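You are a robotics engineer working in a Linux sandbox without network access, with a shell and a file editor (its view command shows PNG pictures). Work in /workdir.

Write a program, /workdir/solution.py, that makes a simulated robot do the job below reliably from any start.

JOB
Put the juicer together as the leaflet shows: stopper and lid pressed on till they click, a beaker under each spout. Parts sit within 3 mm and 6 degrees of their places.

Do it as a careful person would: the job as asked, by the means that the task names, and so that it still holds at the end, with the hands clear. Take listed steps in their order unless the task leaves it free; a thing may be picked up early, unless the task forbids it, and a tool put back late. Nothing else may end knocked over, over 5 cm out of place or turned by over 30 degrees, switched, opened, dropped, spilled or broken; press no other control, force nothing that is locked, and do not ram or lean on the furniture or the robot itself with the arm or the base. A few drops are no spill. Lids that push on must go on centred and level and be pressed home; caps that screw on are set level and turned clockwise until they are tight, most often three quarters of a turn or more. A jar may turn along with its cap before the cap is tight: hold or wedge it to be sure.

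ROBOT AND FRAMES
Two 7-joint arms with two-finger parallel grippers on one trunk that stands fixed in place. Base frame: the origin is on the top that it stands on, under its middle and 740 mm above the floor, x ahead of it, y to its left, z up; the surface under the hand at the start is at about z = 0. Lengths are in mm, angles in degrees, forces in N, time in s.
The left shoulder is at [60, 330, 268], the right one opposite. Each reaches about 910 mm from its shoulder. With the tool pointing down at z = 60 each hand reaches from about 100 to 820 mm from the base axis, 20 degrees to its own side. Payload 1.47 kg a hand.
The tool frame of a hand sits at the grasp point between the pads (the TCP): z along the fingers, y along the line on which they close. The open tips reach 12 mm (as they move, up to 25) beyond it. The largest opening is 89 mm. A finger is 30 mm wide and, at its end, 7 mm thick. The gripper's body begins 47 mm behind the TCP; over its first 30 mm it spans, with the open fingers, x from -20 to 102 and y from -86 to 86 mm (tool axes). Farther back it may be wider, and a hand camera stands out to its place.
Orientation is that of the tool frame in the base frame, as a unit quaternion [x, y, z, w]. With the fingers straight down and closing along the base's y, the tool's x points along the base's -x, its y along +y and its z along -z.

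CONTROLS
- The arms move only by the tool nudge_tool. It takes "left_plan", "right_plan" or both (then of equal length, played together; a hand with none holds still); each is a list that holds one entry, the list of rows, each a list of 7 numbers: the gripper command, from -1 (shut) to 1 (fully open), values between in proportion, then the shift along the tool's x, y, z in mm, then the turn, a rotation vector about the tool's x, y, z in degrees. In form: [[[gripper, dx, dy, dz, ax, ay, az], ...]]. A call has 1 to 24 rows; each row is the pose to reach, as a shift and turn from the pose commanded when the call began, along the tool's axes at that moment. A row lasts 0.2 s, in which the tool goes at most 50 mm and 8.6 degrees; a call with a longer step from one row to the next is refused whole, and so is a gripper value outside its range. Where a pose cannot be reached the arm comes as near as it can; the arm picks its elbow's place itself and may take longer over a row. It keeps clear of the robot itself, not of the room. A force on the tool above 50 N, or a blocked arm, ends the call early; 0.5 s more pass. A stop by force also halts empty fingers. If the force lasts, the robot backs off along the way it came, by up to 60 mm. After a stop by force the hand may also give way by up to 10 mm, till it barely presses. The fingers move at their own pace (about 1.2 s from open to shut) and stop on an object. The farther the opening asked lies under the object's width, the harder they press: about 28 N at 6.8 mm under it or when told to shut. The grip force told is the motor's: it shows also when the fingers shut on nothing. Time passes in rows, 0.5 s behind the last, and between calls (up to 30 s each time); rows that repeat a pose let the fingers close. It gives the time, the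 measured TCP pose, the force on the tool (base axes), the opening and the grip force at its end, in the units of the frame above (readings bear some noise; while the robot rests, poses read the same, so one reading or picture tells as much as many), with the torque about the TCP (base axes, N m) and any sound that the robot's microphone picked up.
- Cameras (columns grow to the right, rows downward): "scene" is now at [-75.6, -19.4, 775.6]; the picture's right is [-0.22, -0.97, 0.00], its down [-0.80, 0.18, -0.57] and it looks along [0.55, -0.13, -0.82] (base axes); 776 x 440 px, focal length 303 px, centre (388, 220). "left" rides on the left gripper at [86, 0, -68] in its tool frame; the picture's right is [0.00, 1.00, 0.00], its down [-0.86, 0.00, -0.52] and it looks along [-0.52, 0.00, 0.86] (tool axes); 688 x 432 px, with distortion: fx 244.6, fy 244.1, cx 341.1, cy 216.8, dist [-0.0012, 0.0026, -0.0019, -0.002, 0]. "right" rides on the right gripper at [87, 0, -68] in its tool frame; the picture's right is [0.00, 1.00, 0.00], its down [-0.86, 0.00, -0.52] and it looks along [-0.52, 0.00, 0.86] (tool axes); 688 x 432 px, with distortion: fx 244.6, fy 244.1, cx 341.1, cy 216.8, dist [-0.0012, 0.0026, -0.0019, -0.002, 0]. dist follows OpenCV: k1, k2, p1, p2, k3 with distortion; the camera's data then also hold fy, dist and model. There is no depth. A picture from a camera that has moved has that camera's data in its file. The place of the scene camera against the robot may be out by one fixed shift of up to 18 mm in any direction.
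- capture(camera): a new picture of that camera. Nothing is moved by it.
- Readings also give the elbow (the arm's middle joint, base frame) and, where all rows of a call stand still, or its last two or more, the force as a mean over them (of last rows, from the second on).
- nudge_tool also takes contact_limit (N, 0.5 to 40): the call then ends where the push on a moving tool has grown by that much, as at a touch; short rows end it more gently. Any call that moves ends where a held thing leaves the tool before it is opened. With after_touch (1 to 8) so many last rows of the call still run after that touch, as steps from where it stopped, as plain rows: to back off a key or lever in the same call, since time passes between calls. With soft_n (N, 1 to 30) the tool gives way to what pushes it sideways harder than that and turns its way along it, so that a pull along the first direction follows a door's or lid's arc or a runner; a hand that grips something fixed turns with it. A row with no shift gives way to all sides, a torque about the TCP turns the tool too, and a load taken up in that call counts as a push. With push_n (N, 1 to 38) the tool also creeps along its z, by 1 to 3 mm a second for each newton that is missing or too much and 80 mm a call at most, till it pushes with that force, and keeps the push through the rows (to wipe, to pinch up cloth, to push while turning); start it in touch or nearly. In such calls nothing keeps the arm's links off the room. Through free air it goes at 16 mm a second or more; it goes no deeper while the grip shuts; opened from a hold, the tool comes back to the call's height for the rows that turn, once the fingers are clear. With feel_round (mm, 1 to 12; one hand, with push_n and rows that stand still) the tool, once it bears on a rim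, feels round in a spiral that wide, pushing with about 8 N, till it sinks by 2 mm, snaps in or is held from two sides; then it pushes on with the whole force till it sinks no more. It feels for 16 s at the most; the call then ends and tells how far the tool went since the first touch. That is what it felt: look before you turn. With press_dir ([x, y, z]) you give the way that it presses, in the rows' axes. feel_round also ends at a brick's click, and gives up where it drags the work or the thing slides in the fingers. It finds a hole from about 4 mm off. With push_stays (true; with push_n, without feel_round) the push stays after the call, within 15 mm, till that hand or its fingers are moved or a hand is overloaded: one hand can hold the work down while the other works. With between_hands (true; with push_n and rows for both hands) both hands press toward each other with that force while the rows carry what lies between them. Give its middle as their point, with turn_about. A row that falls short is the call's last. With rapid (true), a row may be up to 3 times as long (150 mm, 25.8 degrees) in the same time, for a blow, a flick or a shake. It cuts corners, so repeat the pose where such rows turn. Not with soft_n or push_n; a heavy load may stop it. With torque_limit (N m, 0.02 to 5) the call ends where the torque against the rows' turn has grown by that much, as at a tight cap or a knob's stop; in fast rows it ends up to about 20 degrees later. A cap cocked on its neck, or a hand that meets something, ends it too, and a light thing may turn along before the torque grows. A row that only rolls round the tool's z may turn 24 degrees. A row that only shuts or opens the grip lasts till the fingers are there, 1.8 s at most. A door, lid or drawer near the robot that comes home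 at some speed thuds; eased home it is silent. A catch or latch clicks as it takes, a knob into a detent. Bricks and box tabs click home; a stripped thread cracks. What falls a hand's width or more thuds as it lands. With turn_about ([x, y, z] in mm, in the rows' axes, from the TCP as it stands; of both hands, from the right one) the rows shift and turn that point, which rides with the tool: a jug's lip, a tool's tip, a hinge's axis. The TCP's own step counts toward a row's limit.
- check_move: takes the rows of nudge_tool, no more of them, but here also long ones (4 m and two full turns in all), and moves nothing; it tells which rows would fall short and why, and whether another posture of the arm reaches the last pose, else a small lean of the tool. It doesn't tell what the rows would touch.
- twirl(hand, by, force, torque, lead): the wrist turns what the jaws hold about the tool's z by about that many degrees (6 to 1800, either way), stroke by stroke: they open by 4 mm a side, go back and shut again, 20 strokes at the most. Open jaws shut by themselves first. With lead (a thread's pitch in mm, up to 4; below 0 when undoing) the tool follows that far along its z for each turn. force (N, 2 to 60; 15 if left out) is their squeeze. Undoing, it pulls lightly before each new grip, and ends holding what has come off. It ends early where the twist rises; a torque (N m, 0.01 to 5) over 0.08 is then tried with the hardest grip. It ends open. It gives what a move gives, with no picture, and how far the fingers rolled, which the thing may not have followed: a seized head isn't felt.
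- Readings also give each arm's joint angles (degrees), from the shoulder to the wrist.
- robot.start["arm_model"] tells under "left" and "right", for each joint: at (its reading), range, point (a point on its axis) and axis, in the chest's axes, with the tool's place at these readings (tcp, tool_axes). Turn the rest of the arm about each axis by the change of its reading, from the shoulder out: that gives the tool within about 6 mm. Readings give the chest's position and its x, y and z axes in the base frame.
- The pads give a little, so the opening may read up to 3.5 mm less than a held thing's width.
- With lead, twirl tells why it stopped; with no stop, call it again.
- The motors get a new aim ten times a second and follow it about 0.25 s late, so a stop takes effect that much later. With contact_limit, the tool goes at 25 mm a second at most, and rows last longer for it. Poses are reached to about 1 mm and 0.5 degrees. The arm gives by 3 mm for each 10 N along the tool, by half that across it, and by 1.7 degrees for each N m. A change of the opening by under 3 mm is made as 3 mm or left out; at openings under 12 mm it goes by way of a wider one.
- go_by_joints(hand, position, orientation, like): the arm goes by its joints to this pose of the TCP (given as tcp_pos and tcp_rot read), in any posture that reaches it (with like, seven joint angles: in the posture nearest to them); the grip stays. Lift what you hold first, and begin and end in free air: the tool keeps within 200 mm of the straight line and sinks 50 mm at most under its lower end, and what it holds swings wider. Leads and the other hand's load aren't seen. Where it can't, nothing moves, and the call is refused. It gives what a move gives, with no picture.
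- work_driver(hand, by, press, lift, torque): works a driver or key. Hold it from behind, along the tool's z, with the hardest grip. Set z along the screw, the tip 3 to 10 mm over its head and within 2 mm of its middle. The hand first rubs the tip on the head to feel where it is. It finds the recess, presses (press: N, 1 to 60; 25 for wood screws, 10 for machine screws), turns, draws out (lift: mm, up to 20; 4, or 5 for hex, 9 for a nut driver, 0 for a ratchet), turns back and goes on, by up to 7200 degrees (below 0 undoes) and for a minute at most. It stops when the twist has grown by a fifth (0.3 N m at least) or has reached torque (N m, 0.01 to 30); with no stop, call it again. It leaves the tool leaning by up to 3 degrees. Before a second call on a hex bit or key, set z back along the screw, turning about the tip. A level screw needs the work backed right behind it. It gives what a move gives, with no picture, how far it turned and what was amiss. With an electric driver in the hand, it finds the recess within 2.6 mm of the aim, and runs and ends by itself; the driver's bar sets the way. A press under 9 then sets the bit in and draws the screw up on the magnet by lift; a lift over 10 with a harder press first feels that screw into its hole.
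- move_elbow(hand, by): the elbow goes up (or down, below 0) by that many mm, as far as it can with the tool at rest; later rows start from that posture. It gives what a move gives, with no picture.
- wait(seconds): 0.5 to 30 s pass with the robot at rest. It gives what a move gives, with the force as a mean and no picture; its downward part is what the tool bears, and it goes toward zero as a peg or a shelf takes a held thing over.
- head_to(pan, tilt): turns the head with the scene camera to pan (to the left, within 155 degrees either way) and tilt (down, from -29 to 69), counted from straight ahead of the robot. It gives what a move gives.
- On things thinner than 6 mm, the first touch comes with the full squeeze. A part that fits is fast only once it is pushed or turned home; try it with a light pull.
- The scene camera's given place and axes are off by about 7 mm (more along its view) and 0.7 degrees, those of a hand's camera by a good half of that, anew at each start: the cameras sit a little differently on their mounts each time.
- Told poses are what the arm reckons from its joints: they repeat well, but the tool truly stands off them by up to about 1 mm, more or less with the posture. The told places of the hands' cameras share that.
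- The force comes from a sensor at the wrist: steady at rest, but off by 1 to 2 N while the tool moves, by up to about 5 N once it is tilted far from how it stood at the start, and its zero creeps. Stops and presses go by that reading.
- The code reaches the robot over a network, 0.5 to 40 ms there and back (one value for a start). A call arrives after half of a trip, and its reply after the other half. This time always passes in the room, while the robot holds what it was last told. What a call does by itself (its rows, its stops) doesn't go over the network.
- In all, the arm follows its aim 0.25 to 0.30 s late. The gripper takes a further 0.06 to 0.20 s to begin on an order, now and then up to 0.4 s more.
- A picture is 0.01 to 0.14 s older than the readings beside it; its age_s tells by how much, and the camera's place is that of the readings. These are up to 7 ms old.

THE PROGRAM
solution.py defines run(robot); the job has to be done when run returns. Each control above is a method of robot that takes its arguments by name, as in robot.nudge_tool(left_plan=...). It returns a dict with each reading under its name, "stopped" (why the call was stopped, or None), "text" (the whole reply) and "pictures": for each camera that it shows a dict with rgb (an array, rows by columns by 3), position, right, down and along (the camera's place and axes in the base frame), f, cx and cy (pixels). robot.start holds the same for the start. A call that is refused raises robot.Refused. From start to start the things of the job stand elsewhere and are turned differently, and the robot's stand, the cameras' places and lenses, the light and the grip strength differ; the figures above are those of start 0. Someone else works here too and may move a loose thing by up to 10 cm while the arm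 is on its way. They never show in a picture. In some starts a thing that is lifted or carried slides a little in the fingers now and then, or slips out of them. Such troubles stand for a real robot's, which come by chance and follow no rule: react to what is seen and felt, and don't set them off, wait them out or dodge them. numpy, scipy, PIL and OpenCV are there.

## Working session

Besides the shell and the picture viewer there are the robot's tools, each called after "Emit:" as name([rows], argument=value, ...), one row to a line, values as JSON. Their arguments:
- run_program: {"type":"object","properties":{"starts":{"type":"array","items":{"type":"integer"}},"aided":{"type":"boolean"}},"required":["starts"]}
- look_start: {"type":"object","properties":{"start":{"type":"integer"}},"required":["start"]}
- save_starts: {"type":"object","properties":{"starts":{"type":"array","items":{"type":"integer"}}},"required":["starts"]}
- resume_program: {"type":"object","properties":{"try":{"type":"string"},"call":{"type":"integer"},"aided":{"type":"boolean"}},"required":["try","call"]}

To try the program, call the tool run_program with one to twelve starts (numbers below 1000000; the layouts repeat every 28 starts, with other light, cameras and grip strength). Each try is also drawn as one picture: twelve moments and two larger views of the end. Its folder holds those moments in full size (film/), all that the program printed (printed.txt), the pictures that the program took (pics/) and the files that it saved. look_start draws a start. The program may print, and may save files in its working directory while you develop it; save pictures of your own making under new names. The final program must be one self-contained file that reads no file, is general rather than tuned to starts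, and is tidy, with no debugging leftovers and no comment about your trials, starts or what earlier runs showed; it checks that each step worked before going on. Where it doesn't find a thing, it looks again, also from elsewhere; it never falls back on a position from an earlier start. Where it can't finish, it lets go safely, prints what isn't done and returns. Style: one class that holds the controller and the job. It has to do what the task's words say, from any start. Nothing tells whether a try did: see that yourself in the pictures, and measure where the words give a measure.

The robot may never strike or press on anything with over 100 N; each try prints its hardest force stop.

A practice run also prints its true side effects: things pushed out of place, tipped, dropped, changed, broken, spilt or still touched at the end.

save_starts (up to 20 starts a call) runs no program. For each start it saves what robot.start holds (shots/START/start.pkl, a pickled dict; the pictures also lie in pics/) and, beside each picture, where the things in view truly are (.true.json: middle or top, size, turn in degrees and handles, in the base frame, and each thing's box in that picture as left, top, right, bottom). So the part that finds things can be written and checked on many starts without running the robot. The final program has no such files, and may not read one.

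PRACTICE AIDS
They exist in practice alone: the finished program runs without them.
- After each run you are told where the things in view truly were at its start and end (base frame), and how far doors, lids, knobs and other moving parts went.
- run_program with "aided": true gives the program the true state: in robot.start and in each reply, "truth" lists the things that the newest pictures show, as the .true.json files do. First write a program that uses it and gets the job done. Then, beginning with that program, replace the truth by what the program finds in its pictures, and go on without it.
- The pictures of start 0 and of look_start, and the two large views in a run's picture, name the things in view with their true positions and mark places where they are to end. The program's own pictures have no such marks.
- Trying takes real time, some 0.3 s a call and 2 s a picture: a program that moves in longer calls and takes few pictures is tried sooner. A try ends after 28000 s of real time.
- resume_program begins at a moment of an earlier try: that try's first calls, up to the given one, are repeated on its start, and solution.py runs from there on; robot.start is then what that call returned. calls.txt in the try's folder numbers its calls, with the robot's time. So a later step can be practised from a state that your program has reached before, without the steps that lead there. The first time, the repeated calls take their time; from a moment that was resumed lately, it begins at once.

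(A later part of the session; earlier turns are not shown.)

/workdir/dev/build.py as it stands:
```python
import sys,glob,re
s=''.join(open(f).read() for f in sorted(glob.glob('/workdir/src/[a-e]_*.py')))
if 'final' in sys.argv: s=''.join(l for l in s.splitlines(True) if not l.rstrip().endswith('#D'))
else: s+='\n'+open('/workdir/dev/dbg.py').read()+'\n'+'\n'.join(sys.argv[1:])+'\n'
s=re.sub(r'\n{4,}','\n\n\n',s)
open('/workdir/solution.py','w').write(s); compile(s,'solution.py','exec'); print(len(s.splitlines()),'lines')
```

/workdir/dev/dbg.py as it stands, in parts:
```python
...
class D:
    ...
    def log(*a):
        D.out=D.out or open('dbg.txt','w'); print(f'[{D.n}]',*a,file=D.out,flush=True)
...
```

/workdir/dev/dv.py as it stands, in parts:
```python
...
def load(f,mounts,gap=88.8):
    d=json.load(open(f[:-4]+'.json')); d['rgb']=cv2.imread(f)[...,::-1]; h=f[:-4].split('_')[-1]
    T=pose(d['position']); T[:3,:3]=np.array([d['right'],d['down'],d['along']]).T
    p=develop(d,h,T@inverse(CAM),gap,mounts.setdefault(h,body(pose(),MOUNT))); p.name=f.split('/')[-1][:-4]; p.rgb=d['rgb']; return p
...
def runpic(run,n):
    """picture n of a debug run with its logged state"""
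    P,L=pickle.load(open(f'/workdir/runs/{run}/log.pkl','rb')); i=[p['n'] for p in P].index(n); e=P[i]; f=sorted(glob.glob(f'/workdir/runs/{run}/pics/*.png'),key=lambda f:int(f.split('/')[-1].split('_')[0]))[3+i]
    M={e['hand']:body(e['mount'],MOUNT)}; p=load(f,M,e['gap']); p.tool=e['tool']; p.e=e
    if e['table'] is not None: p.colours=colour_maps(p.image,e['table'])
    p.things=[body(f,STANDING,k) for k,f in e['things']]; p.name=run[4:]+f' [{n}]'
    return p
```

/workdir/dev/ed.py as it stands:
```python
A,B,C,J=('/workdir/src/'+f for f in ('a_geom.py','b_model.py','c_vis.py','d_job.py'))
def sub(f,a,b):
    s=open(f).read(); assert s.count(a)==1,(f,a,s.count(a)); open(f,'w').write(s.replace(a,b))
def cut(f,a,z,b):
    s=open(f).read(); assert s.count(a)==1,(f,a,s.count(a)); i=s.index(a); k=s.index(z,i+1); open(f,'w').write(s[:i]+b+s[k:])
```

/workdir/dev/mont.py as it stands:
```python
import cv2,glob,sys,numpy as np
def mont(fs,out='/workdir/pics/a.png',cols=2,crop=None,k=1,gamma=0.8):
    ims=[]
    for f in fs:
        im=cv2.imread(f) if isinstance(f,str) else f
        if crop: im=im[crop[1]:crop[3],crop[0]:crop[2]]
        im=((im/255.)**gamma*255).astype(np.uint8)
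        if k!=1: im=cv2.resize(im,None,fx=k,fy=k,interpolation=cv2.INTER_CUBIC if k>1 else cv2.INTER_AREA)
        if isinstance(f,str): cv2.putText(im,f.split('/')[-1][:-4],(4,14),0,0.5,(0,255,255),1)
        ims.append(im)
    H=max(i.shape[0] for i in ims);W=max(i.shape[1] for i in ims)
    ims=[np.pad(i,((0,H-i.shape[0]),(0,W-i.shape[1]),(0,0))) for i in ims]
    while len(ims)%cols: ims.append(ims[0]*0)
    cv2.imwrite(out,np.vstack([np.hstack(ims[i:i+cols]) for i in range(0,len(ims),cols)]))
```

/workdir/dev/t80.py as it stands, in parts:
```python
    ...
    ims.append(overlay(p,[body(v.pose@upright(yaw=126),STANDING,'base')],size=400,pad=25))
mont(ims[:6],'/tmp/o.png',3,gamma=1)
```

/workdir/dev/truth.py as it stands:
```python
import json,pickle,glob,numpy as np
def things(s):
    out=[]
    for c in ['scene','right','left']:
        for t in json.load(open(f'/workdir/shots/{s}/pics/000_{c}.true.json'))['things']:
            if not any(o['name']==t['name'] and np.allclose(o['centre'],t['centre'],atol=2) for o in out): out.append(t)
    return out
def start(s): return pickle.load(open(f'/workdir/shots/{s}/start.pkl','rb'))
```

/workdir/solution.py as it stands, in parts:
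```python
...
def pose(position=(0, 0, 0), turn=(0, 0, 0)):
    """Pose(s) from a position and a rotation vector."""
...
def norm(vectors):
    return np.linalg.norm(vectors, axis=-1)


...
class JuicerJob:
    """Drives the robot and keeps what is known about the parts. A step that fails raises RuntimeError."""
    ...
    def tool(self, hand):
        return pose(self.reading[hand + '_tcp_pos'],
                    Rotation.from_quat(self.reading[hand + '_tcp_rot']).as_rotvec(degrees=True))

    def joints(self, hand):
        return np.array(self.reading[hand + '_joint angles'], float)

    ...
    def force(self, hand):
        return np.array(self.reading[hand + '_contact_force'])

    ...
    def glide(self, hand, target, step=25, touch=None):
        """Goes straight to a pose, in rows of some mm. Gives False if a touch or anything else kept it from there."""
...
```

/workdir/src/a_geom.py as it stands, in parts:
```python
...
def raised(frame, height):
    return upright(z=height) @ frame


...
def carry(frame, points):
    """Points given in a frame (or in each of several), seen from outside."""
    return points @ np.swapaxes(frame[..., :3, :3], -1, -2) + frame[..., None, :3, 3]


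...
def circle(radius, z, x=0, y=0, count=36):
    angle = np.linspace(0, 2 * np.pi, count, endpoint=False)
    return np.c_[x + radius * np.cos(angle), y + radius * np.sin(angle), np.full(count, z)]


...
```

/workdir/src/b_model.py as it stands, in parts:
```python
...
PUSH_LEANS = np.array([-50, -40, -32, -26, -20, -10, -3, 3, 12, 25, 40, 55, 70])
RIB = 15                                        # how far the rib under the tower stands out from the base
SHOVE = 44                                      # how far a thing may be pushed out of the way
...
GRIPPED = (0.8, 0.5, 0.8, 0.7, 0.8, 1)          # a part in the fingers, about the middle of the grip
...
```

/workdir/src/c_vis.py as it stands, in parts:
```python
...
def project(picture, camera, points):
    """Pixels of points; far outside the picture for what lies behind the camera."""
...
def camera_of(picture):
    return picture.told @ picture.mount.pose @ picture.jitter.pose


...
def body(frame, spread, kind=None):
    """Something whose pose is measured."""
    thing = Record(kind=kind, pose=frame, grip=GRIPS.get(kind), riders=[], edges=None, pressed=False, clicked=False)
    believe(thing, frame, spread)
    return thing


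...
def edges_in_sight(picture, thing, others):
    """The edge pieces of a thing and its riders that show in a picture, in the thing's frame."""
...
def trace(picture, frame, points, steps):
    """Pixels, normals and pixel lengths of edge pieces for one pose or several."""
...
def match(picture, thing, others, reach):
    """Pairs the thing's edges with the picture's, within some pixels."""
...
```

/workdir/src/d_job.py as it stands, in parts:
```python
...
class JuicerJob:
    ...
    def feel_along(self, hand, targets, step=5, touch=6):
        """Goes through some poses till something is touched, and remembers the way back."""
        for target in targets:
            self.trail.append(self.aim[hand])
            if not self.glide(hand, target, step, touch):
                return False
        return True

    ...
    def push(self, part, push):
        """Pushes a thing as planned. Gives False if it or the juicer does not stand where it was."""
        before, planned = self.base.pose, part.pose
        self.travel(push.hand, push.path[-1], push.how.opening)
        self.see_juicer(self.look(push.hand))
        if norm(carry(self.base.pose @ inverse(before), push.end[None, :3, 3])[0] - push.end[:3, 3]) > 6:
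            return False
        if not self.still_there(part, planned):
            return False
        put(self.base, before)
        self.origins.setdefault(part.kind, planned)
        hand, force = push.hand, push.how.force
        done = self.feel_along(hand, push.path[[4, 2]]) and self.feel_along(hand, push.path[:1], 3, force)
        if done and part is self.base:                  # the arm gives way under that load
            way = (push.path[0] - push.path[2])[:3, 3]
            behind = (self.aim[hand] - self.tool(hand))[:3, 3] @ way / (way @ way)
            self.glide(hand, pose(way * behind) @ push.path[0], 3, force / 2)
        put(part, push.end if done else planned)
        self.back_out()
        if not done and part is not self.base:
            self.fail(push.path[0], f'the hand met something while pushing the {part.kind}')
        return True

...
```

```bash
cd /workdir; python3 dev/build.py "MAXFAIL=12"; cp solution.py /tmp/keep.py; cat > dev/exp_slant.py <<'E'
def run(robot):
    j=JuicerJob(robot); hand='left'; j.opening[hand]=18
    T=j.tool(hand); print('tool z',T[:3,2],'x',T[:3,0],'at',T[:3,3],'joints',j.joints(hand))
    def truth():
        r=robot.capture(camera=hand); t=[t for t in r['truth'] if t['name']=='juicer base']
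        return t and (t[0]['centre'],t[0]['yaw'],t[0].get('tilt'))
    way=T[:3,0]*(1,1,0); way/=norm(way)
    if way@(np.array([526.6,-143.2,0])-T[:3,3])<0: way=-way
    print(way,truth())
    for s in np.arange(6,58,4):
        target=pose(way*s+(0,0,SLANT*max(s-12,0)))@T
        ok=j.glide(hand,target,4)
        F=j.force(hand); e=j.tool(hand)[:3,3]-target[:3,3]
        print(s,ok,'F along %.1f side %.1f up %.1f'%(F@way,np.cross(way,F)[2],F[2]),'err along %.1f z %.1f'%(e@way,e[2]),truth() if s%8==2 else '')
        if not ok or norm(F)>40: break
E
(cat /tmp/keep.py; cat dev/exp_slant.py; echo "SLANT=0") > solution.py
```

```text
2242 lines
```

Emit:
resume_program(try="030_start280", call=48, aided=true)

```text
start 280: the program ran to its end; ended at 150 s after 20 calls; force stops 0; side effects: ju base is still touched; picture: runs/031_start280/film.png
truly, at the start (base frame, mm): juicer base middle [522.0, -141.0, 99.0], turned 73.0 degrees; juicer bowl middle [226.0, -372.0, 31.0], turned 111.0 degrees; wiper cage middle [278.0, 41.0, 36.0], turned 115.0 degrees; strainer middle [456.0, 32.0, 43.0], turned -160.0 degrees; auger middle [265.0, 278.0, 49.0], turned -114.0 degrees; pusher middle [419.0, 176.0, 39.0], turned -171.0 degrees; beaker middle [415.0, 293.0, 50.0], turned -172.0 degrees; beaker middle [246.0, -569.0, 50.0], turned 116.0 degrees; spout stopper middle [370.0, -198.0, 13.0], turned 141.0 degrees; juicer lid middle [487.0, -452.0, 58.0], turned 139.0 degrees; stopper holder middle [483.0, -290.0, 8.0], turned -90.0 degrees; empty carrot pouch middle [293.0, 370.0, 60.0], turned 0.0 degrees; empty kale pouch middle [428.0, 370.0, 60.0], turned 0.0 degrees; leaflet middle [642.0, 200.0, 133.0], turned -90.0 degrees
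truly, at the end (base frame, mm): juicer base middle [540.0, -168.0, 99.0], turned 74.0 degrees; juicer bowl middle [226.0, -372.0, 31.0], turned 111.0 degrees; wiper cage middle [278.0, 41.0, 36.0], turned 115.0 degrees; strainer middle [456.0, 32.0, 43.0], turned -160.0 degrees; auger middle [265.0, 278.0, 49.0], turned -114.0 degrees; pusher middle [419.0, 176.0, 39.0], turned -171.0 degrees; beaker middle [415.0, 293.0, 50.0], turned -172.0 degrees; beaker middle [246.0, -569.0, 50.0], turned 116.0 degrees; spout stopper middle [370.0, -198.0, 13.0], turned 141.0 degrees; juicer lid middle [487.0, -452.0, 58.0], turned 139.0 degrees; stopper holder middle [436.0, -290.0, 8.0], turned -90.0 degrees; leaflet middle [642.0, 200.0, 133.0], turned -90.0 degrees; small croquette middle [223.0, -792.0, 17.0], turned -90.0 degrees; short divider middle [329.0, -860.0, 27.0], turned -90.0 degrees; chicken bite middle [223.0, -861.0, 20.0], turned -90.0 degrees; small croquette middle [143.0, -792.0, 17.0], turned -90.0 degrees
tool z [ 0.1 -0.2 -1. ] x [ 0.5 -0.8  0.2] at [468.4 -54.4  74. ] joints [ 40.2  22.7   2.5 118.3   4.1  27.6 -18.1]
[ 0.5 -0.8  0. ] ([522.0, -141.0, 99.0], 73.0, 0)
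6 True F along -0.0 side 0.4 up -0.3 err along -0.4 z -0.4 
10 True F along -0.0 side 0.5 up -0.2 err along -0.2 z 0.1 ([522.0, -141.0, 99.0], 73.0, 0)
14 True F along -6.1 side 0.8 up 1.9 err along -2.2 z 0.0 
18 True F along -14.9 side -0.3 up 4.8 err along -5.1 z 0.0 ([522.0, -141.0, 99.0], 73.0, 0)
22 True F along -16.8 side 0.1 up 6.5 err along -6.1 z -0.1 
26 True F along -20.2 side -0.4 up 7.6 err along -7.8 z -0.4 ([524.0, -145.0, 99.0], 74.0, 0)
30 True F along -16.1 side -0.1 up 4.8 err along -6.3 z -0.6 
34 True F along -23.4 side -0.7 up 12.2 err along -8.7 z -0.9 ([528.0, -151.0, 99.0], 74.0, 0)
38 True F along -20.2 side -0.4 up 6.8 err along -8.3 z -0.9 
42 True F along -14.2 side 0.3 up 4.5 err along -6.2 z -1.4 ([534.0, -160.0, 99.0], 74.0, 0)
46 True F along -21.6 side -0.3 up 7.6 err along -8.3 z -1.2 
50 True F along -17.5 side -0.2 up 4.4 err along -7.9 z -1.5 ([538.0, -165.0, 99.0], 74.0, 0)
54 True F along -19.5 side -0.0 up 5.8 err along -7.7 z -1.6
```

```bash
cd /workdir; (cat /tmp/keep.py; sed -e 's/np.arange(6,58,4)/(22,34,46,58)/' -e 's/max(s-12,0)/s/' -e 's/j.glide(hand,target,4)/j.glide(hand,target,3,36)/' -e "s/if s%8==2 else ''//" dev/exp_slant.py; echo "SLANT=0.1") > solution.py
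```

```text
(no output)
```

Emit:
resume_program(try="030_start280", call=48, aided=true)

```text
start 280: the program ran to its end; ended at 142 s after 5 calls; force stops 0; side effects: none; picture: runs/032_start280/film.png
truly, at the start (base frame, mm): juicer base middle [522.0, -141.0, 99.0], turned 73.0 degrees; juicer bowl middle [226.0, -372.0, 31.0], turned 111.0 degrees; wiper cage middle [278.0, 41.0, 36.0], turned 115.0 degrees; strainer middle [456.0, 32.0, 43.0], turned -160.0 degrees; auger middle [265.0, 278.0, 49.0], turned -114.0 degrees; pusher middle [419.0, 176.0, 39.0], turned -171.0 degrees; beaker middle [415.0, 293.0, 50.0], turned -172.0 degrees; beaker middle [246.0, -569.0, 50.0], turned 116.0 degrees; spout stopper middle [370.0, -198.0, 13.0], turned 141.0 degrees; juicer lid middle [487.0, -452.0, 58.0], turned 139.0 degrees; stopper holder middle [483.0, -290.0, 8.0], turned -90.0 degrees; empty carrot pouch middle [293.0, 370.0, 60.0], turned 0.0 degrees; empty kale pouch middle [428.0, 370.0, 60.0], turned 0.0 degrees; leaflet middle [642.0, 200.0, 133.0], turned -90.0 degrees
truly, at the end (base frame, mm): juicer base middle [529.0, -152.0, 99.0], turned 74.0 degrees; juicer bowl middle [226.0, -372.0, 31.0], turned 111.0 degrees; wiper cage middle [278.0, 41.0, 36.0], turned 115.0 degrees; strainer middle [456.0, 32.0, 43.0], turned -160.0 degrees; auger middle [265.0, 278.0, 49.0], turned -114.0 degrees; pusher middle [419.0, 176.0, 39.0], turned -171.0 degrees; beaker middle [415.0, 293.0, 50.0], turned -172.0 degrees; beaker middle [246.0, -569.0, 50.0], turned 116.0 degrees; spout stopper middle [370.0, -198.0, 13.0], turned 141.0 degrees; juicer lid middle [487.0, -452.0, 58.0], turned 139.0 degrees; stopper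 holder middle [436.0, -290.0, 8.0], turned -90.0 degrees; leaflet middle [642.0, 200.0, 133.0], turned -90.0 degrees; small croquette middle [223.0, -792.0, 17.0], turned -90.0 degrees; short divider middle [329.0, -860.0, 27.0], turned -90.0 degrees; chicken bite middle [223.0, -861.0, 20.0], turned -90.0 degrees; small croquette middle [143.0, -792.0, 17.0], turned -90.0 degrees
tool z [ 0.1 -0.2 -1. ] x [ 0.5 -0.8  0.2] at [468.4 -54.4  74. ] joints [ 40.2  22.7   2.5 118.3   4.1  27.6 -18.1]
[ 0.5 -0.8  0. ] ([522.0, -141.0, 99.0], 73.0, 0)
22 True F along -17.3 side -0.0 up 5.3 err along -6.6 z -1.4 ([523.0, -143.0, 99.0], 74.0, 0)
34 False F along -0.2 side 1.1 up -0.4 err along -8.1 z -1.0 ([529.0, -152.0, 99.0], 74.0, 0)
```

```bash
cd /workdir; sed -i 's/^SLANT=0.1/SLANT=0.3/' solution.py
```

```text
(no output)
```

Emit:
resume_program(try="030_start280", call=48, aided=true)

```text
start 280: the program ran to its end; ended at 145 s after 9 calls; force stops 0; side effects: ju base is still touched; picture: runs/033_start280/film.png
truly, at the start (base frame, mm): juicer base middle [522.0, -141.0, 99.0], turned 73.0 degrees; juicer bowl middle [226.0, -372.0, 31.0], turned 111.0 degrees; wiper cage middle [278.0, 41.0, 36.0], turned 115.0 degrees; strainer middle [456.0, 32.0, 43.0], turned -160.0 degrees; auger middle [265.0, 278.0, 49.0], turned -114.0 degrees; pusher middle [419.0, 176.0, 39.0], turned -171.0 degrees; beaker middle [415.0, 293.0, 50.0], turned -172.0 degrees; beaker middle [246.0, -569.0, 50.0], turned 116.0 degrees; spout stopper middle [370.0, -198.0, 13.0], turned 141.0 degrees; juicer lid middle [487.0, -452.0, 58.0], turned 139.0 degrees; stopper holder middle [483.0, -290.0, 8.0], turned -90.0 degrees; empty carrot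 pouch middle [293.0, 370.0, 60.0], turned 0.0 degrees; empty kale pouch middle [428.0, 370.0, 60.0], turned 0.0 degrees; leaflet middle [642.0, 200.0, 133.0], turned -90.0 degrees
truly, at the end (base frame, mm): juicer base middle [541.0, -172.0, 99.0], turned 75.0 degrees; juicer bowl middle [226.0, -372.0, 31.0], turned 111.0 degrees; wiper cage middle [278.0, 41.0, 36.0], turned 115.0 degrees; strainer middle [456.0, 32.0, 43.0], turned -160.0 degrees; auger middle [265.0, 278.0, 49.0], turned -114.0 degrees; pusher middle [419.0, 176.0, 39.0], turned -171.0 degrees; beaker middle [415.0, 293.0, 50.0], turned -172.0 degrees; beaker middle [246.0, -569.0, 50.0], turned 116.0 degrees; spout stopper middle [370.0, -198.0, 13.0], turned 141.0 degrees; juicer lid middle [487.0, -452.0, 58.0], turned 139.0 degrees; stopper holder middle [436.0, -290.0, 8.0], turned -90.0 degrees; leaflet middle [642.0, 200.0, 133.0], turned -90.0 degrees; small croquette middle [223.0, -792.0, 17.0], turned -90.0 degrees; short divider middle [329.0, -860.0, 27.0], turned -90.0 degrees; chicken bite middle [223.0, -861.0, 20.0], turned -90.0 degrees; small croquette middle [143.0, -792.0, 17.0], turned -90.0 degrees
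tool z [ 0.1 -0.2 -1. ] x [ 0.5 -0.8  0.2] at [468.4 -54.4  74. ] joints [ 40.2  22.7   2.5 118.3   4.1  27.6 -18.1]
[ 0.5 -0.8  0. ] ([522.0, -141.0, 99.0], 73.0, 0)
22 True F along -16.1 side -1.6 up 2.8 err along -7.2 z -2.7 ([522.0, -143.0, 99.0], 74.0, 0)
34 True F along -16.5 side -0.5 up 1.3 err along -7.6 z -4.3 ([529.0, -152.0, 99.0], 74.0, 0)
46 True F along -14.0 side 0.7 up -1.9 err along -7.3 z -5.6 ([535.0, -162.0, 99.0], 75.0, 0)
58 True F along -13.2 side 0.0 up -4.0 err along -7.5 z -7.2 ([541.0, -172.0, 99.0], 75.0, 0)
```

```bash
cd /workdir; PYTHONPATH=dev python3 - <<'E'
from ed import *
sub(J,"""        hand, force = push.hand, push.how.force
        done = self.feel_along(hand, push.path[[4, 2]]) and self.feel_along(hand, push.path[:1], 3, force)
        if done and part is self.base:                  # the arm gives way under that load
            way = (push.path[0] - push.path[2])[:3, 3]
            behind = (self.aim[hand] - self.tool(hand))[:3, 3] @ way / (way @ way)
            self.glide(hand, pose(way * behind) @ push.path[0], 3, force / 2)
""","""        hand, force, way = push.hand, push.how.force, (push.path[0] - push.path[2])[:3, 3]
        end = raised(push.path[0], CLIMB * norm(way) * (part is self.base))
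        done = self.feel_along(hand, push.path[[4, 2]]) and self.feel_along(hand, [end], 3, force)
        if done and part is self.base:                  # the arm gives way under that load
            behind = (self.aim[hand] - self.tool(hand))[:3, 3] @ way / (way @ way)
            self.glide(hand, pose(way * behind) @ end, 3, force / 2)
            D.log('pushed', self.force(hand), (self.tool(hand) - self.aim[hand])[:3, 3])  #D
""")
sub(B,"""RIB = 15  ""","""CLIMB = 0.25                                    # the slope at which the base is pushed, so that it is not pressed down
RIB = 15  """)
E
python3 dev/build.py "MAXFAIL=12"; for s in 284 286 290; do echo == $s; grep -n -B14 -A14 -m1 "TROUBLE" runs/030_start$s/dbg.txt | cut -c1-200; done
```

```text
2244 lines
== 284
186-[341] track beaker r [341] fit 0.69 w 302 [ 0.7  0.1 -0.   0.   0.   0. ]
187-[341] sits beaker 2 [ 0.3 -0.6  0. ] tilt 0.0 turn -0.0
188-[341] == done beaker clock 512.9 real 926 cpu 79
189-[341]    base [ 335.9 -324.9] -178.43
190-[341] plan beaker taking [0. 2.] setting [  4.  216.1]
191-[341]   -> right 5.0 lean -30 True
192-[345] track beaker r [345] fit 0.87 w 606 [ 1.3 -0.9  0.   0.  -0.   0. ]
193-[348] track beaker r [348] fit 0.62 w 595 [0.3 0.1 0.  0.  0.  0. ]
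194-[353] held beaker gap 55.7 first 0.67 [-0.1 -0.1  0.2  0.1  0.   0. ]
195-[357] held beaker gap 55.7 steady 0.91 [ 0.  -0.1  0.  -0.  -0.  -0. ]
196-[357] carry beaker 3.0 turn 0 [55.   1.5  6. ] [ 0.  0. 44.]
197-[359] STOPPED go_by_joints stopped (right hand): the held thing left the tool; the commanded pose is now the measured one [ 516.7 -222.8  272.7]
198-[359] heard thud
199-[359] LANDED right [ 9.  97.6 88.5 -0.6  0.7 55.8] [ 21.7  19.4   1.3  84.9 -17.8 101.3 -33.8] [ 1.3 23.2  0.  92.8 -0.1 94.  -0.2]
200:[359] TROUBLE the right arm did not get there: stopped (right hand): the held thing left the tool; the commanded pose is now the measured one
201-[367] recognise beaker 0.01@[ 505.7 -229.5   50. ]t0 0.61@[ 695.1 -469.5   27.1]t88 0.07@[ 282.2 -441.1   27.1]t88
202-[367] rescue beaker direct 69.32792340540121
203-[367]   -> 69.32792340540121 ('right', (0, 0, 80), array([340.,   0.,   0.,   0.,   0.,   0.]))
204-[371] track beaker r [371] fit 0.58 w 483 [ 0.  -0.2  0.8 -0.7  0.   0. ]
205-[374] track beaker r [374] fit 0.64 w 581 [-0.  -0.2 -0.5 -0.   0.   0. ]
206-[379] held beaker gap 56.3 first 0.72 [-1.  -0.2 -0.   0.5 -0.3  0. ]
207-[383] held beaker gap 56.3 steady 0.94 [-0.3 -0.3 -0.1 -0.1  0.2  0. ]
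208-[383] carry beaker 0.0 turn 0 [ 0.  0. 44.] [ 0.  0. 44.]
209-[388] held beaker gap 56.0 steady 0.66 [ 0.4  0.4  0.1 -0.1 -1.4  0. ]
210-[388] held beaker gap 56.0 SLID 0.89 [ 1.6  0.6 -0.5 -0.7 -2.7 -2.6]
211-[390] held beaker gap 56.0 steady 0.85 [-0.   0.1 -0.1  0.  -0.  -0. ]
212-[394] set beaker short [0.1 0.5 0.4] [0.2, -0.5, 0.9]
213-[403] track base+ r [401] fit 0.67 w 1130 [-0.1 -0.3 -0.   0.  -0.  -0. ]
214-[403] track beaker r [401] fit 0.70 w 433 [-0.9  0.7  0.  -0.  -0.   0. ]
== 286
66-[108] held stopper gap 20.8 SLID 0.53 [-11.7   0.4  -5.6   1.6 -30.9  -4.8]
67-[108] track base+ l [108] fit 0.00 w 0 [ 0.1 -0.7  0.  -0.  -0.   0. ]
68-[108] carry stopper 5.1 turn 165 [ 0.  0. 26.] [ 0.  0. 26.]
69-[112] held stopper gap 20.8 steady 0.36 [-0.  -0.  -0.1 -0.   0.1  0. ]
70-[112] held stopper gap 20.8 SLID 0.56 [-4.4  0.  -0.9  1.9 -4.2  7.5]
71-[112] held stopper gap 20.8 slid 0.54 [-6.4 -0.4 -0.8  2.3 -4.5  8.5]
72-[112] track base+ l [112] fit 0.59 w 1393 [-0.8 -0.7  0.   0.  -0.  -0.1]
73-[112] track bowl l [112] fit 0.64 w 336 [ 0.1 -0.1  0.   0.  -0.  -0.3]
74-[112] carry stopper 6.8 turn 105 [ 0. -0. 26.] [ 0. -0. 26.]
75-[116] held stopper gap 20.8 steady 0.40 [-0.   0.   0.6  0.   0.1  0. ]
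76-[116] held stopper gap 20.8 SLID 0.62 [ 5.6  1.2  1.2 -1.6  0.8 -1.1]
77-[116] held stopper gap 20.8 slid 0.59 [10.7  0.5  1.  -0.7 10.8 -4.4]
78-[116] track base+ l [116] fit 0.65 w 2018 [-3.5 -1.   0.  -0.  -0.   0. ]
79-[116] track bowl l [116] fit 0.61 w 1113 [-0.7  0.1  0.  -0.  -0.   0.1]
80:[117] TROUBLE the stopper does not come to rest over its place
81-[118] held stopper gap 20.8 steady 0.55 [-0.1 -0.   0.3 -0.   0.1  0. ]
82-[118] held stopper gap 20.8 SLID 0.62 [-0.5 -0.4 -0.2 -0.8  1.9 -0.4]
83-[118] held stopper gap 20.8 slid 0.62 [ 6.1 -0.7 -0.3  0.3 11.4 -0.2]
84-[118] carry stopper 207.8 turn 150 [ 0.  0. 26.] [ 0.  0. 26.]
85-[118] carry stopper 206.7 turn 150 [ 0.  0. 26.] [ 0.  0. 26.]
86-[118] carry stopper 207.3 turn 135 [ 0.  0. 26.] [ 0.  0. 26.]
87-[119] held stopper gap 20.8 steady 0.59 [-0.1  0.   0.1 -0.   0.1 -0. ]
88-[119] held stopper gap 20.8 slid 0.62 [-0.4  0.1  0.1 -0.1 -1.1  1. ]
89-[119] held stopper gap 20.8 slid 0.58 [-0.3 -0.  -0.   0.1  1.1  0.6]
90-[119] carry stopper 207.4 turn 225 [ 0.  0. 26.] [ 0.  0. 26.]
91-[119] carry stopper 207.4 turn 255 [ 0.  0. 26.] [ 0.  0. 26.]
92-[119] carry stopper 206.6 turn 255 [ 0.  0. 26.] [ 0.  0. 26.]
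93-[120] held stopper gap 20.8 steady 0.57 [-0.1 -0.   0.1 -0.   0.1 -0. ]
94-[120] held stopper gap 20.8 slid 0.63 [ 2.8  0.   0.2 -1.1  1.8  0.8]
== 290
60-[118] track base+ r [118] fit 0.79 w 2236 [ 0.   1.1 -0.   0.  -0.   0. ]
61-[118] track bowl r [118] fit 0.71 w 1161 [-0.3 -0.3 -0.   0.  -0.   0.1]
62-[122] set cage short [-0.3  0.1 -0. ] [0.2, -0.1, -0.5]
63-[127] track base+ r [127] fit 0.80 w 2073 [ 0.1  0.3 -0.   0.   0.  -0. ]
64-[127] track cage r [127] fit 0.84 w 1765 [ 0.3  0.   0.1  0.1 -0.   7.6]
65-[127] sits cage 1 [ 0.2 -0.3  0.1] tilt 0.1 turn 7.6
66-[127] == done cage clock 207.1 real 473 cpu 46
67-[127]    base [230.8  85.9] -152.15
68-[127] plan strainer taking [0. 2.] setting [6.7 6.7]
69-[127]   -> right 6.7 lean 0 True
70-[130] track strainer r [130] fit 0.82 w 1067 [-1.  -0.8  0.  -0.   0.   0. ]
71-[133] track strainer r [133] fit 0.75 w 1097 [-0.1 -0.1 -0.   0.   0.  -0. ]
72-[138] held strainer gap 6.0 first 0.74 [ 0.4  0.5  0.3 -0.1  0.3 -0. ]
73-[140] STOPPED nudge_tool stopped in row 6 (right hand): the held thing left the tool; the commanded pose is now the measured one [493.4 146.3 127.9]
74:[140] TROUBLE the strainer did not come away
75-[149] recognise strainer 0.87@[506.8  98.3  42.5]t0 0.87@[506.8  98.3  42.5]t0 0.39@[519.5  84.2  42.5]t180 0.39@[519.5  84.4  42.5]t180
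76-[149] plan strainer taking [4. 2.] setting [6.7 6.7]
77-[149]   -> left 8.7 lean 0 True
78-[156] track strainer l [156] fit 0.87 w 1014 [1.6 0.1 0.  0.  0.  0. ]
79-[159] track strainer l [159] fit 0.84 w 1047 [ 0.3 -0.3  0.  -0.  -0.   0. ]
80-[164] held strainer gap 6.0 first 0.85 [-0.3  0.3 -0.  -0.9 -0.9 -0. ]
81-[168] held strainer gap 6.0 steady 0.91 [-0.4 -0.   0.   0.  -0.1 -0. ]
82-[168] carry strainer 6.7 turn 285 [ 0.  0. 32.] [ 0.  0. 32.]
83-[172] held strainer gap 6.0 steady 0.33 [-0.4  0.2 -0.  -0.  -0.2 -0. ]
84-[172] held strainer gap 6.0 SLID 0.89 [-2.3 -0.7 -5.   0.7 -0.3  0.6]
85-[172] track base+ l [172] fit 0.74 w 2847 [-0.5 -0.7  0.   0.   0.   0. ]
86-[172] track bowl l [172] fit 0.80 w 880 [-0.1  0.5 -0.   0.  -0.  -0.9]
87-[174] held strainer gap 6.0 steady 0.85 [ 0.1 -0.2  0.1 -0.1  0.   0. ]
88-[174] track base+ l [174] fit 0.74 w 2858 [-0.1 -0.3 -0.   0.  -0.  -0. ]
```

```bash
cd /workdir; grep -h "sits cage" runs/02[3-9]*/dbg.txt runs/030*/dbg.txt | awk '{print $NF}' | sort -n | tr '\n' ' '; echo; sed -n 46,66p runs/030_start290/dbg.txt | cut -c1-160;  sed -n 56,66p runs/030_start286/dbg.txt | cut -c1-160; sed -n 94,150p runs/030_start286/dbg.txt | grep -v "carry\|held" | cut -c1-200
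```

```text
-179.9 -179.5 -179.3 -179.3 -179.2 -179.2 -179.1 -178.9 -178.8 -178.8 -178.3 -119.3 -60.3 -50.6 -11.6 -2.5 -2.2 -2.1 -1.9 -1.8 -1.6 -1.3 -1.2 -0.8 -0.6 -0.4 -0.3 -0.2 -0.1 -0.1 -0.1 0.1 0.3 0.3 0.3 0.4 0.5 0.5 0.6 0.8 0.8 0.9 1.0 1.2 1.3 1.5 1.5 1.6 1.6 1.9 2.1 2.7 7.6 60.2 60.7 61.0 120.5 122.7 177.7 177.8 178.4 178.8 178.9 179.7 
[86]   press 184.9 10.8
[87]   press 184.6 14.5
[88] heard snap
[88]   press 183.8 15.3
[93] == done stopper clock 158.6 real 389 cpu 42
[93]    base [230.3  87.2] -152.14
[93] plan cage taking [2.  0.9] setting [7.2 7.2]
[93]   -> right 9.2 lean 0 True
[102] track cage r [102] fit 0.81 w 2004 [ 0.4  0.8  0.  -0.  -0.  -1. ]
[105] track cage r [105] fit 0.61 w 2091 [-0.3  0.   0.   0.  -0.  -6.6]
[110] held cage gap 6.4 first 0.67 [ 0.6  1.4  0.5 -0.1  0.1 -0.7]
[114] held cage gap 6.4 steady 0.90 [ 0.1 -0.1  0.4 -0.1  0.  -0. ]
[114] carry cage 8.9 turn 0 [ 0.  0. 34.] [ 0.  0. 34.]
[118] held cage gap 6.4 steady 0.91 [ 0.3  0.3 -0.4  0.3 -0.  -0. ]
[118] track base+ r [118] fit 0.79 w 2236 [ 0.   1.1 -0.   0.  -0.   0. ]
[118] track bowl r [118] fit 0.71 w 1161 [-0.3 -0.3 -0.   0.  -0.   0.1]
[122] set cage short [-0.3  0.1 -0. ] [0.2, -0.1, -0.5]
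[127] track base+ r [127] fit 0.80 w 2073 [ 0.1  0.3 -0.   0.   0.  -0. ]
[127] track cage r [127] fit 0.84 w 1765 [ 0.3  0.   0.1  0.1 -0.   7.6]
[127] sits cage 1 [ 0.2 -0.3  0.1] tilt 0.1 turn 7.6
[127] == done cage clock 207.1 real 473 cpu 46
[100] track base+ l [100] fit 0.00 w 0 [ 0.  0. -0.  0.  0.  0.]
[100] carry stopper 3.5 turn 195 [ 0. -0. 26.] [ 0. -0. 26.]
[104] held stopper gap 20.8 steady 0.44 [-0.2 -0.1  0.1 -0.   0.1  0. ]
[104] held stopper gap 20.8 SLID 0.54 [-6.3  1.1 -1.6  2.1 -4.7 -7.9]
[104] held stopper gap 20.8 SLID 0.62 [-1.9 -0.1 -2.5  3.9 19.2 -7.2]
[104] track base+ l [104] fit 0.60 w 908 [ 2.6 -1.2 -0.   0.   0.   0. ]
[104] track bowl l [104] fit 0.64 w 150 [ 0.1 -0.2 -0.   0.   0.   0.2]
[104] carry stopper 4.7 turn 165 [ 0.  0. 26.] [ 0.  0. 26.]
[108] held stopper gap 20.8 steady 0.47 [-0.1 -0.   0.2  0.   0.  -0. ]
[108] held stopper gap 20.8 slid 0.53 [ 4.4  0.5  4.4 -0.8  0.2 -3.6]
[108] held stopper gap 20.8 SLID 0.53 [-11.7   0.4  -5.6   1.6 -30.9  -4.8]
[124] heard thud
[134] recognise stopper -0.88@[282.4 181.8  13. ]t0 0.54@[381.5 263.7  13. ]t0 -0.88@[518.9  80.3  13. ]t0 0.83@[386.3 260.4  10.9]t90 0.83@[386.3 260.3  10.9]t90 -0.00@[516.6  66.6  10.9]t90 -0.00@[5
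[134] put aside pusher
[134] plan pusher taking [3. 0.] setting [0. 0.]
[134]   -> left 0.0 lean 0 False
[137] track pusher l [137] fit 0.75 w 333 [-0.5 -0.3 -0.   0.  -0.  -0. ]
[140] track pusher l [140] fit 0.69 w 369 [-0.   0.6 -0.   0.  -0.  -0. ]
[158] set pusher short [ 0.7 -0.3  0.5] [0.3, -0.3, 0.5]
[162] rescue stopper direct 20.186906277310175
[162]   -> 20.186906277310175 ('left', (0, 0, 22), array([288. , 186.9, 148. ,   0. ,  -0. ,  41.4]))
[166] track stopper l [166] fit 0.69 w 188 [-0.   1.1  0.6 -1.8 -0.  -0. ]
[169] track stopper l [169] fit 0.46 w 280 [ 0.   0.3 -0.2 -0.   0.  -0. ]
[182] track base+ l [182] fit 0.52 w 189 [-0.  0. -0.  0.  0. -0.]
[182] track bowl l [182] fit 0.00 w 0 [ 0.  0.  0.  0. -0.  0.]
[186] track base+ l [186] fit 0.00 w 0 [-0.1 -0.1 -0.  -0.   0.  -0. ]
[190] track base+ l [190] fit 0.89 w 172 [-0.5  1.7 -0.  -0.  -0.   0. ]
[190] track bowl l [190] fit 0.88 w 164 [-0.  0. -0.  0. -0.  0.]
[194] set stopper short [-0.4 -0.2  6.3] [-1.3, -2.1, 0.9]
[195]   press 169.2 3.4
[196]   press 168.2 6.4
[197]   press 167.9 12.1
```

```bash
cd /workdir; ls start0 start0/pics pics | head -50; python3 -c "
import json,glob
for f in glob.glob('shots/0/*.true.json')+glob.glob('shots/0/pics/*.true.json'):
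    d=json.load(open(f)); 
    for t in (d if isinstance(d,list) else d.get('things',d)):
        if 'cage' in t['name'] or 'strainer' in t['name'] or 'bowl' in t['name']: print(f,t)
" | cut -c1-700 | head
```

```text
pics:
a.png
b.png
c.png
cases.png
lid275.png

start0:
pics

start0/pics:
000_left.json
000_left.png
000_right.json
000_right.png
000_scene.json
000_scene.png
shots/0/pics/000_scene.true.json {'name': 'juicer bowl', 'centre': [226.0, -372.0, 31.0], 'size': [213.0, 136.0, 62.0], 'yaw': 111.0, 'tilt': 0, 'foot_top_z': [0.0, 62.0], 'box': [458, 233, 523, 283]}
shots/0/pics/000_scene.true.json {'name': 'wiper cage', 'centre': [278.0, 41.0, 36.0], 'size': [107.0, 107.0, 71.0], 'yaw': 115.0, 'tilt': 0, 'foot_top_z': [0.0, 71.0], 'box': [315, 249, 360, 298]}
shots/0/pics/000_scene.true.json {'name': 'strainer', 'centre': [456.0, 32.0, 43.0], 'size': [95.0, 95.0, 85.0], 'yaw': -160.0, 'tilt': 0, 'foot_top_z': [0.0, 85.0], 'box': [314, 196, 349, 235]}
shots/0/pics/000_right.true.json {'name': 'juicer bowl', 'centre': [226.0, -372.0, 31.0], 'size': [213.0, 136.0, 62.0], 'yaw': 111.0, 'tilt': 0, 'foot_top_z': [0.0, 62.0], 'box': [2, -8, 167, 68]}
shots/0/pics/000_right.true.json {'name': 'wiper cage', 'centre': [278.0, 41.0, 36.0], 'size': [107.0, 107.0, 71.0], 'yaw': 115.0, 'tilt': 0, 'foot_top_z': [0.0, 71.0], 'box': [412, -3, 535, 104]}
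shots/0/pics/000_right.true.json {'name': 'strainer', 'centre': [456.0, 32.0, 43.0], 'size': [95.0, 95.0, 85.0], 'yaw': -160.0, 'tilt': 0, 'foot_top_z': [0.0, 85.0], 'box': [402, 161, 476, 233]}
shots/0/pics/000_left.true.json {'name': 'juicer bowl', 'centre': [226.0, -372.0, 31.0], 'size': [213.0, 136.0, 62.0], 'yaw': 111.0, 'tilt': 0, 'foot_top_z': [0.0, 62.0]}
shots/0/pics/000_left.true.json {'name': 'wiper cage', 'centre': [278.0, 41.0, 36.0], 'size': [107.0, 107.0, 71.0], 'yaw': 115.0, 'tilt': 0, 'foot_top_z': [0.0, 71.0], 'box': [170, 39, 273, 138]}
shots/0/pics/000_left.true.json {'name': 'strainer', 'centre': [456.0, 32.0, 43.0], 'size': [95.0, 95.0, 85.0], 'yaw': -160.0, 'tilt': 0, 'foot_top_z': [0.0, 85.0], 'box': [205, 181, 272, 246]}
```

```bash
cd /workdir; sed -n 40,57p runs/030_start286/dbg.txt | cut -c1-160; cd dev; cat > t88.py <<'E'
from dv import *
run=sys.argv[1]; ims=[]
for n in map(int,sys.argv[2:]):
    p=runpic(run,n); f=[x for x in p.e['fits'] if x[2] in('first','steady','SLID')][-1]
    t=body(f[1],GRIPPED,f[0]); c=project(p,camera_of(p),carry(p.tool,np.array([[0,0,8.]])))[0].astype(int)
    im=cv2.resize(p.rgb[c[1]-60:c[1]+50,c[0]-55:c[0]+55,::-1],None,fx=3.5,fy=3.5,interpolation=cv2.INTER_CUBIC)
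    for q in trace(p,t.pose,*edges_in_sight(p,t,[]))[0]: cv2.circle(im,tuple((((q-c+(55,60)+0.5)*3.5-0.5)*16).astype(int)),14,(255,255,0),-1,cv2.LINE_AA,4)
    cv2.putText(im,f'{n} {f[2]} {f[3]:.2f}',(2,14),0,0.5,(0,255,255),1); ims.append(im)
mont(ims,'/tmp/o.png',4,gamma=0.8)
E
python3 - <<'E'
import pickle
P,L=pickle.load(open('/workdir/runs/030_start286/log.pkl','rb')); print([p['n'] for p in P if 80<p['n']<125])
E
```

```text
[81] track stopper l [81] fit 0.53 w 281 [-0.   0.1  0.   1.6 -0.   0. ]
[86] held stopper gap 20.8 first 0.48 [-0.4  0.3  0.5  0.1  0.2  0. ]
[90] held stopper gap 20.8 steady 0.79 [-0.  -0.1  0.1 -0.1  0.1 -0. ]
[90] carry stopper 3.1 turn 165 [ 0.  0. 26.] [ 0.  0. 26.]
[94] held stopper gap 20.8 steady 0.27 [0.1 0.1 0.  0.1 0.1 0. ]
[94] held stopper gap 20.8 SLID 0.51 [ 4.6  0.9  5.2  0.1 -2.6  0.3]
[94] held stopper gap 20.8 slid 0.54 [ -9.1   0.6  -3.4   1.6 -40.9   1.8]
[94] track base+ l [94] fit 0.00 w 0 [ 0.  -0.1  0.  -0.  -0.   0. ]
[96] held stopper gap 20.8 steady 0.48 [ 0.1 -0.1 -0.  -0.   0.   0. ]
[96] held stopper gap 20.8 slid 0.50 [ 5.2  0.1  5.3  0.1 -1.8 -1.5]
[96] held stopper gap 20.8 SLID 0.56 [  4.6  -0.2   5.2  -0.7  -2.6 -13.9]
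[96] track base+ l [96] fit 0.00 w 0 [ 0.  -0.1  0.  -0.  -0.   0. ]
[96] carry stopper 7.8 turn 150 [ 0. -0. 26.] [ 0. -0. 26.]
[100] held stopper gap 20.8 steady 0.52 [ 0.  -0.2  0.1 -0.1  0.   0. ]
[100] held stopper gap 20.8 slid 0.53 [ 0.3 -0.2  0.2  0.3  0.  -2.8]
[100] held stopper gap 20.8 SLID 0.60 [ -3.   -0.4  -0.8  -1.9 -19.5  20.8]
[100] track base+ l [100] fit 0.00 w 0 [ 0.  0. -0.  0.  0.  0.]
[100] carry stopper 3.5 turn 195 [ 0. -0. 26.] [ 0. -0. 26.]
[81, 86, 90, 94, 96, 100, 104, 108, 112, 116, 118, 119, 120, 121, 122]
```

```bash
cd /workdir/dev; OMP_NUM_THREADS=1 python3 t88.py 030_start286 86 90 94 96 100 104 108 116; sed -n 30,41p ../runs/030_start286/dbg.txt | cut -c1-160; sed -n '/^def edges_as_seen/,/^def /p;/^def hunt/,/^def /p;/^def fit_of/,/^def /p' ../src/c_vis.py; grep -n -E "^(SLID|SWUNG|GRIPPED)" ../src/*.py
```

```text
[57]    base [222.4 133.1] 41.98
[57] plan stopper taking [5.5 3.5] setting [3. 3.]
[57]   -> left 6.5 lean 0 True
[61] track stopper l [61] fit 0.82 w 131 [ 0.2 -1.7 -0.   0.  -0.   0. ]
[64] track stopper l [64] fit 0.04 w 188 [-6.7 -3.   0.  -0.  -0.  -0. ]
[66] recognise stopper -0.85@[ 401.4 -113.5   13. ]t0 0.18@[ 360.9 -118.    13. ]t0
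[74] recognise stopper -0.88@[ 408.6 -111.1   13. ]t0 0.54@[ 354.2 -117.1   13. ]t0 0.81@[ 350.6 -118.    10.9]t90 0.81@[ 350.6 -118.1   10.9]t90 -0.00@[129.2 1
[74] rescue stopper direct 18.760476748790328
[74]   -> 18.760476748790328 ('left', (0, 0, 22), array([287.6, 190.7, 148. ,   0. ,   0. ,  41.5]))
[78] track stopper l [78] fit 0.54 w 189 [ 0.   1.  -0.5 -0.6  0.  -0. ]
[81] track stopper l [81] fit 0.53 w 281 [-0.   0.1  0.   1.6 -0.   0. ]
[86] held stopper gap 20.8 first 0.48 [-0.4  0.3  0.5  0.1  0.2  0. ]
def fit_of(pictures, thing, others):
    return fits(pictures, thing, others, thing.pose[None])[0][0]


def silhouette_fit(pictures, thing, others):
def edges_as_seen(picture, thing, others, reach):
    """A thing's edge pieces, each moved to where a picture shows it. They hold as long as it is seen from there."""
    points, found, normals, weight = match(picture, thing, others, reach)
    camera = inverse(thing.pose) @ camera_of(picture)
    scale = carry(inverse(camera), points)[:, 2:] / picture.focal
    shifts, steps = found - project(picture, camera, points), 6 * weight[:, None] * normals[:, ::-1] * (1, -1)
    return points + (shifts * scale) @ camera[:3, :2].T, (steps * scale) @ camera[:3, :2].T


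def levers(frame, points, pulls):
def hunt(pictures, thing, others, frame, spread, about, count=800):
    """Finds a thing that may be well off a pose, by trying many poses round and between the best. Gives the fit."""
    random, moves = np.random.default_rng(0), np.zeros((1, 6))
    put(thing, frame)
    for scale in (1.3, 0.5, 0.25, 0.12, 0.06, 0.03):
        first, second = moves[random.integers(len(moves), size=(2, count))]
        tried = first + (second - first) * random.normal(0, 0.7, (count, 1))
        moves = np.vstack([moves, tried + random.normal(0, scale, (count, 6)) * spread])
        frames = frame @ about @ pose(moves[:, :3], moves[:, 3:]) @ inverse(about)
        order = np.argsort(-fits(pictures, thing, others, frames)[0] + 0.004 * ((moves / spread) ** 2).sum(1))
        moves = moves[order[:30]]
        put(thing, frames[order[0]])
    believe(thing, thing.pose, np.multiply(spread, 0.5), about)
    refine([(picture, thing) for picture in pictures], others, (2, 1.5))
    return fit_of(pictures, thing, others)


def turn_by_tab(pictures, thing):
../src/b_model.py:188:GRIPPED = (0.8, 0.5, 0.8, 0.7, 0.8, 1)          # a part in the fingers, about the middle of the grip
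../src/b_model.py:189:SLID = (4, 0.6, 4, 1.5, 5, 4)                   # the same after it has slid
../src/b_model.py:190:SWUNG = (6, 0.6, 6, 2, 25, 8)                   # and after it has swung round
```

View /tmp/o.png

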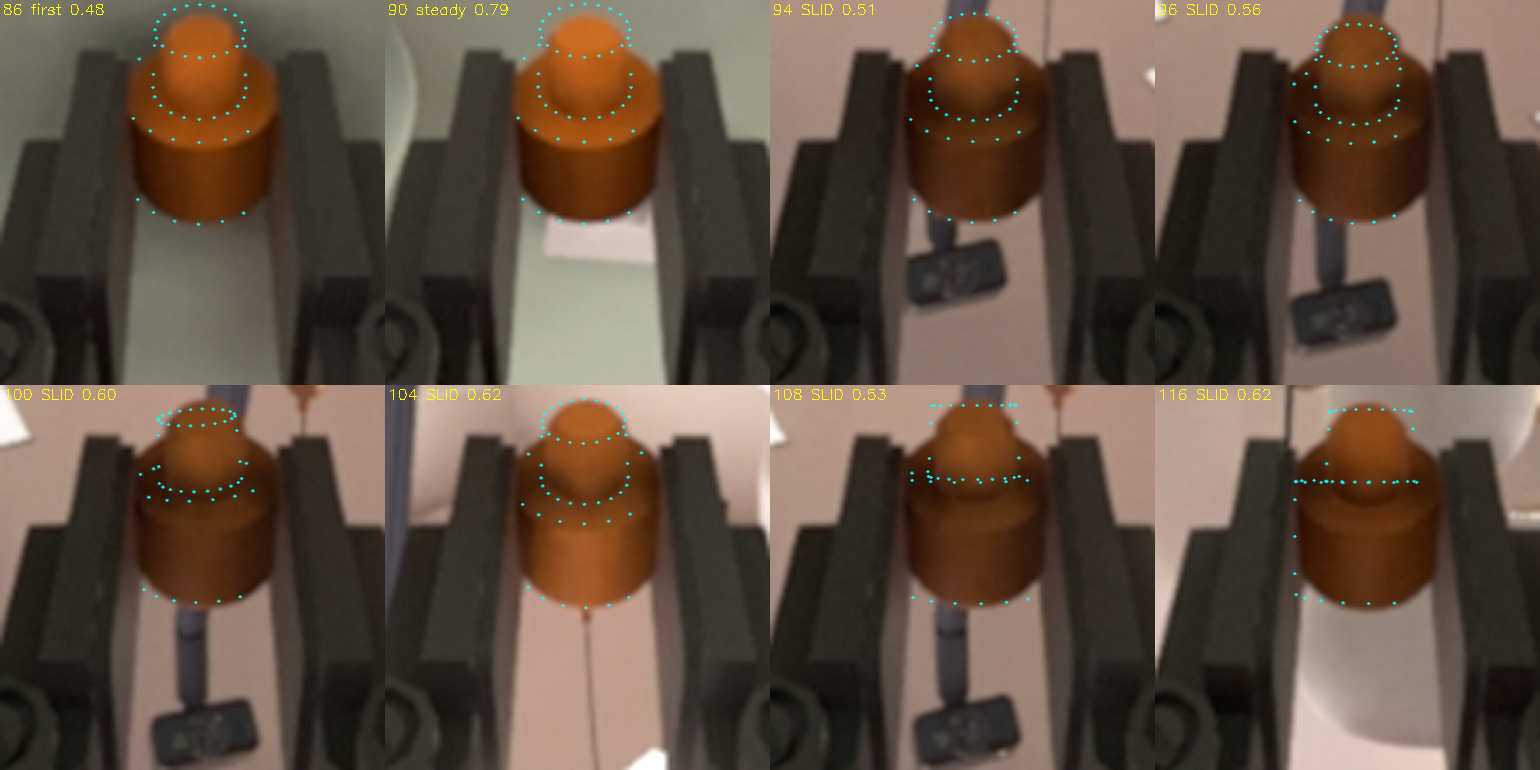

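```bash
cd /workdir; python3 - <<'E'
import glob,re
import numpy as np
rows=[]
for f in sorted(glob.glob('runs/0[23]*/dbg.txt')):
    last=None
    for l in open(f):
        m=re.match(r'\[(\d+)\] held (\w+) gap (\S+) (\w+) (\S+) \[(.*)\]',l)
        if m:
            v=np.array(m[6].split(),float)
            if m[4]=='steady': last=float(m[5])
            if m[4]=='SLID': rows.append((m[2],float(m[5]),last,f.split('/')[1],m[1],np.linalg.norm(v[:3]).round(1),np.linalg.norm(v[3:]).round(0)))
print(len(rows))
for k in sorted({r[0] for r in rows}):
    R=[r for r in rows if r[0]==k]; print(k,len(R),'fits',np.percentile([r[1] for r in R],[0,10,50,90]).round(2))
    for r in R:
        if r[1]<0.72 and r[3]!='030_start286': print('    ',*r[1:])
E
```

```text
231
auger 13 fits [0.61 0.69 0.81 0.9 ]
     0.61 0.28 024_start171 259 2.6 3.0
     0.68 0.28 024_start171 259 4.6 15.0
beaker 30 fits [0.57 0.75 0.87 0.93]
     0.57 0.21 027_start236 302 12.7 9.0
bowl 71 fits [0.25 0.7  0.78 0.85]
     0.7 0.42 024_start173 47 1.4 2.0
     0.71 0.64 025_start201 47 1.6 0.0
     0.25 0.05 025_start219 93 8.7 7.0
     0.42 0.05 025_start219 93 20.9 8.0
     0.34 0.05 025_start219 97 7.6 6.0
     0.64 0.05 025_start219 97 13.6 8.0
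     0.68 0.53 027_start232 87 4.7 6.0
     0.7 0.34 027_start235 47 3.1 0.0
     0.7 0.59 029_start254 99 1.2 0.0
cage 3 fits [0.8  0.81 0.83 0.88]
lid 16 fits [0.7  0.74 0.8  0.82]
     0.7 0.28 028_start275 262 2.2 5.0
pusher 28 fits [0.26 0.69 0.81 0.9 ]
     0.26 -0.38 020_start152 280 18.4 7.0
     0.35 -0.38 020_start152 280 6.1 68.0
     0.64 0.18 020_start152 281 3.0 7.0
     0.71 0.56 023_start177 240 3.5 5.0
stopper 55 fits [0.31 0.56 0.74 0.84]
     0.59 0.5 024_start181 160 0.9 1.0
     0.7 0.58 028_start266 82 3.0 10.0
     0.64 0.48 028_start266 147 3.1 9.0
     0.31 0.15 028_start266 153 3.8 9.0
     0.55 0.15 028_start266 153 13.8 39.0
     0.57 0.51 028_start266 155 2.6 2.0
     0.7 0.51 028_start266 155 23.8 71.0
     0.67 0.58 028_start266 161 0.6 4.0
     0.68 0.61 028_start266 201 1.3 2.0
     0.71 0.64 029_start276 77 2.3 3.0
     0.61 0.54 029_start277 106 0.5 3.0
strainer 15 fits [0.39 0.49 0.88 0.91]
     0.39 0.22 027_start224 254 3.6 6.0
     0.45 0.24 027_start224 258 7.7 6.0
     0.55 0.24 027_start224 258 4.8 10.0
```

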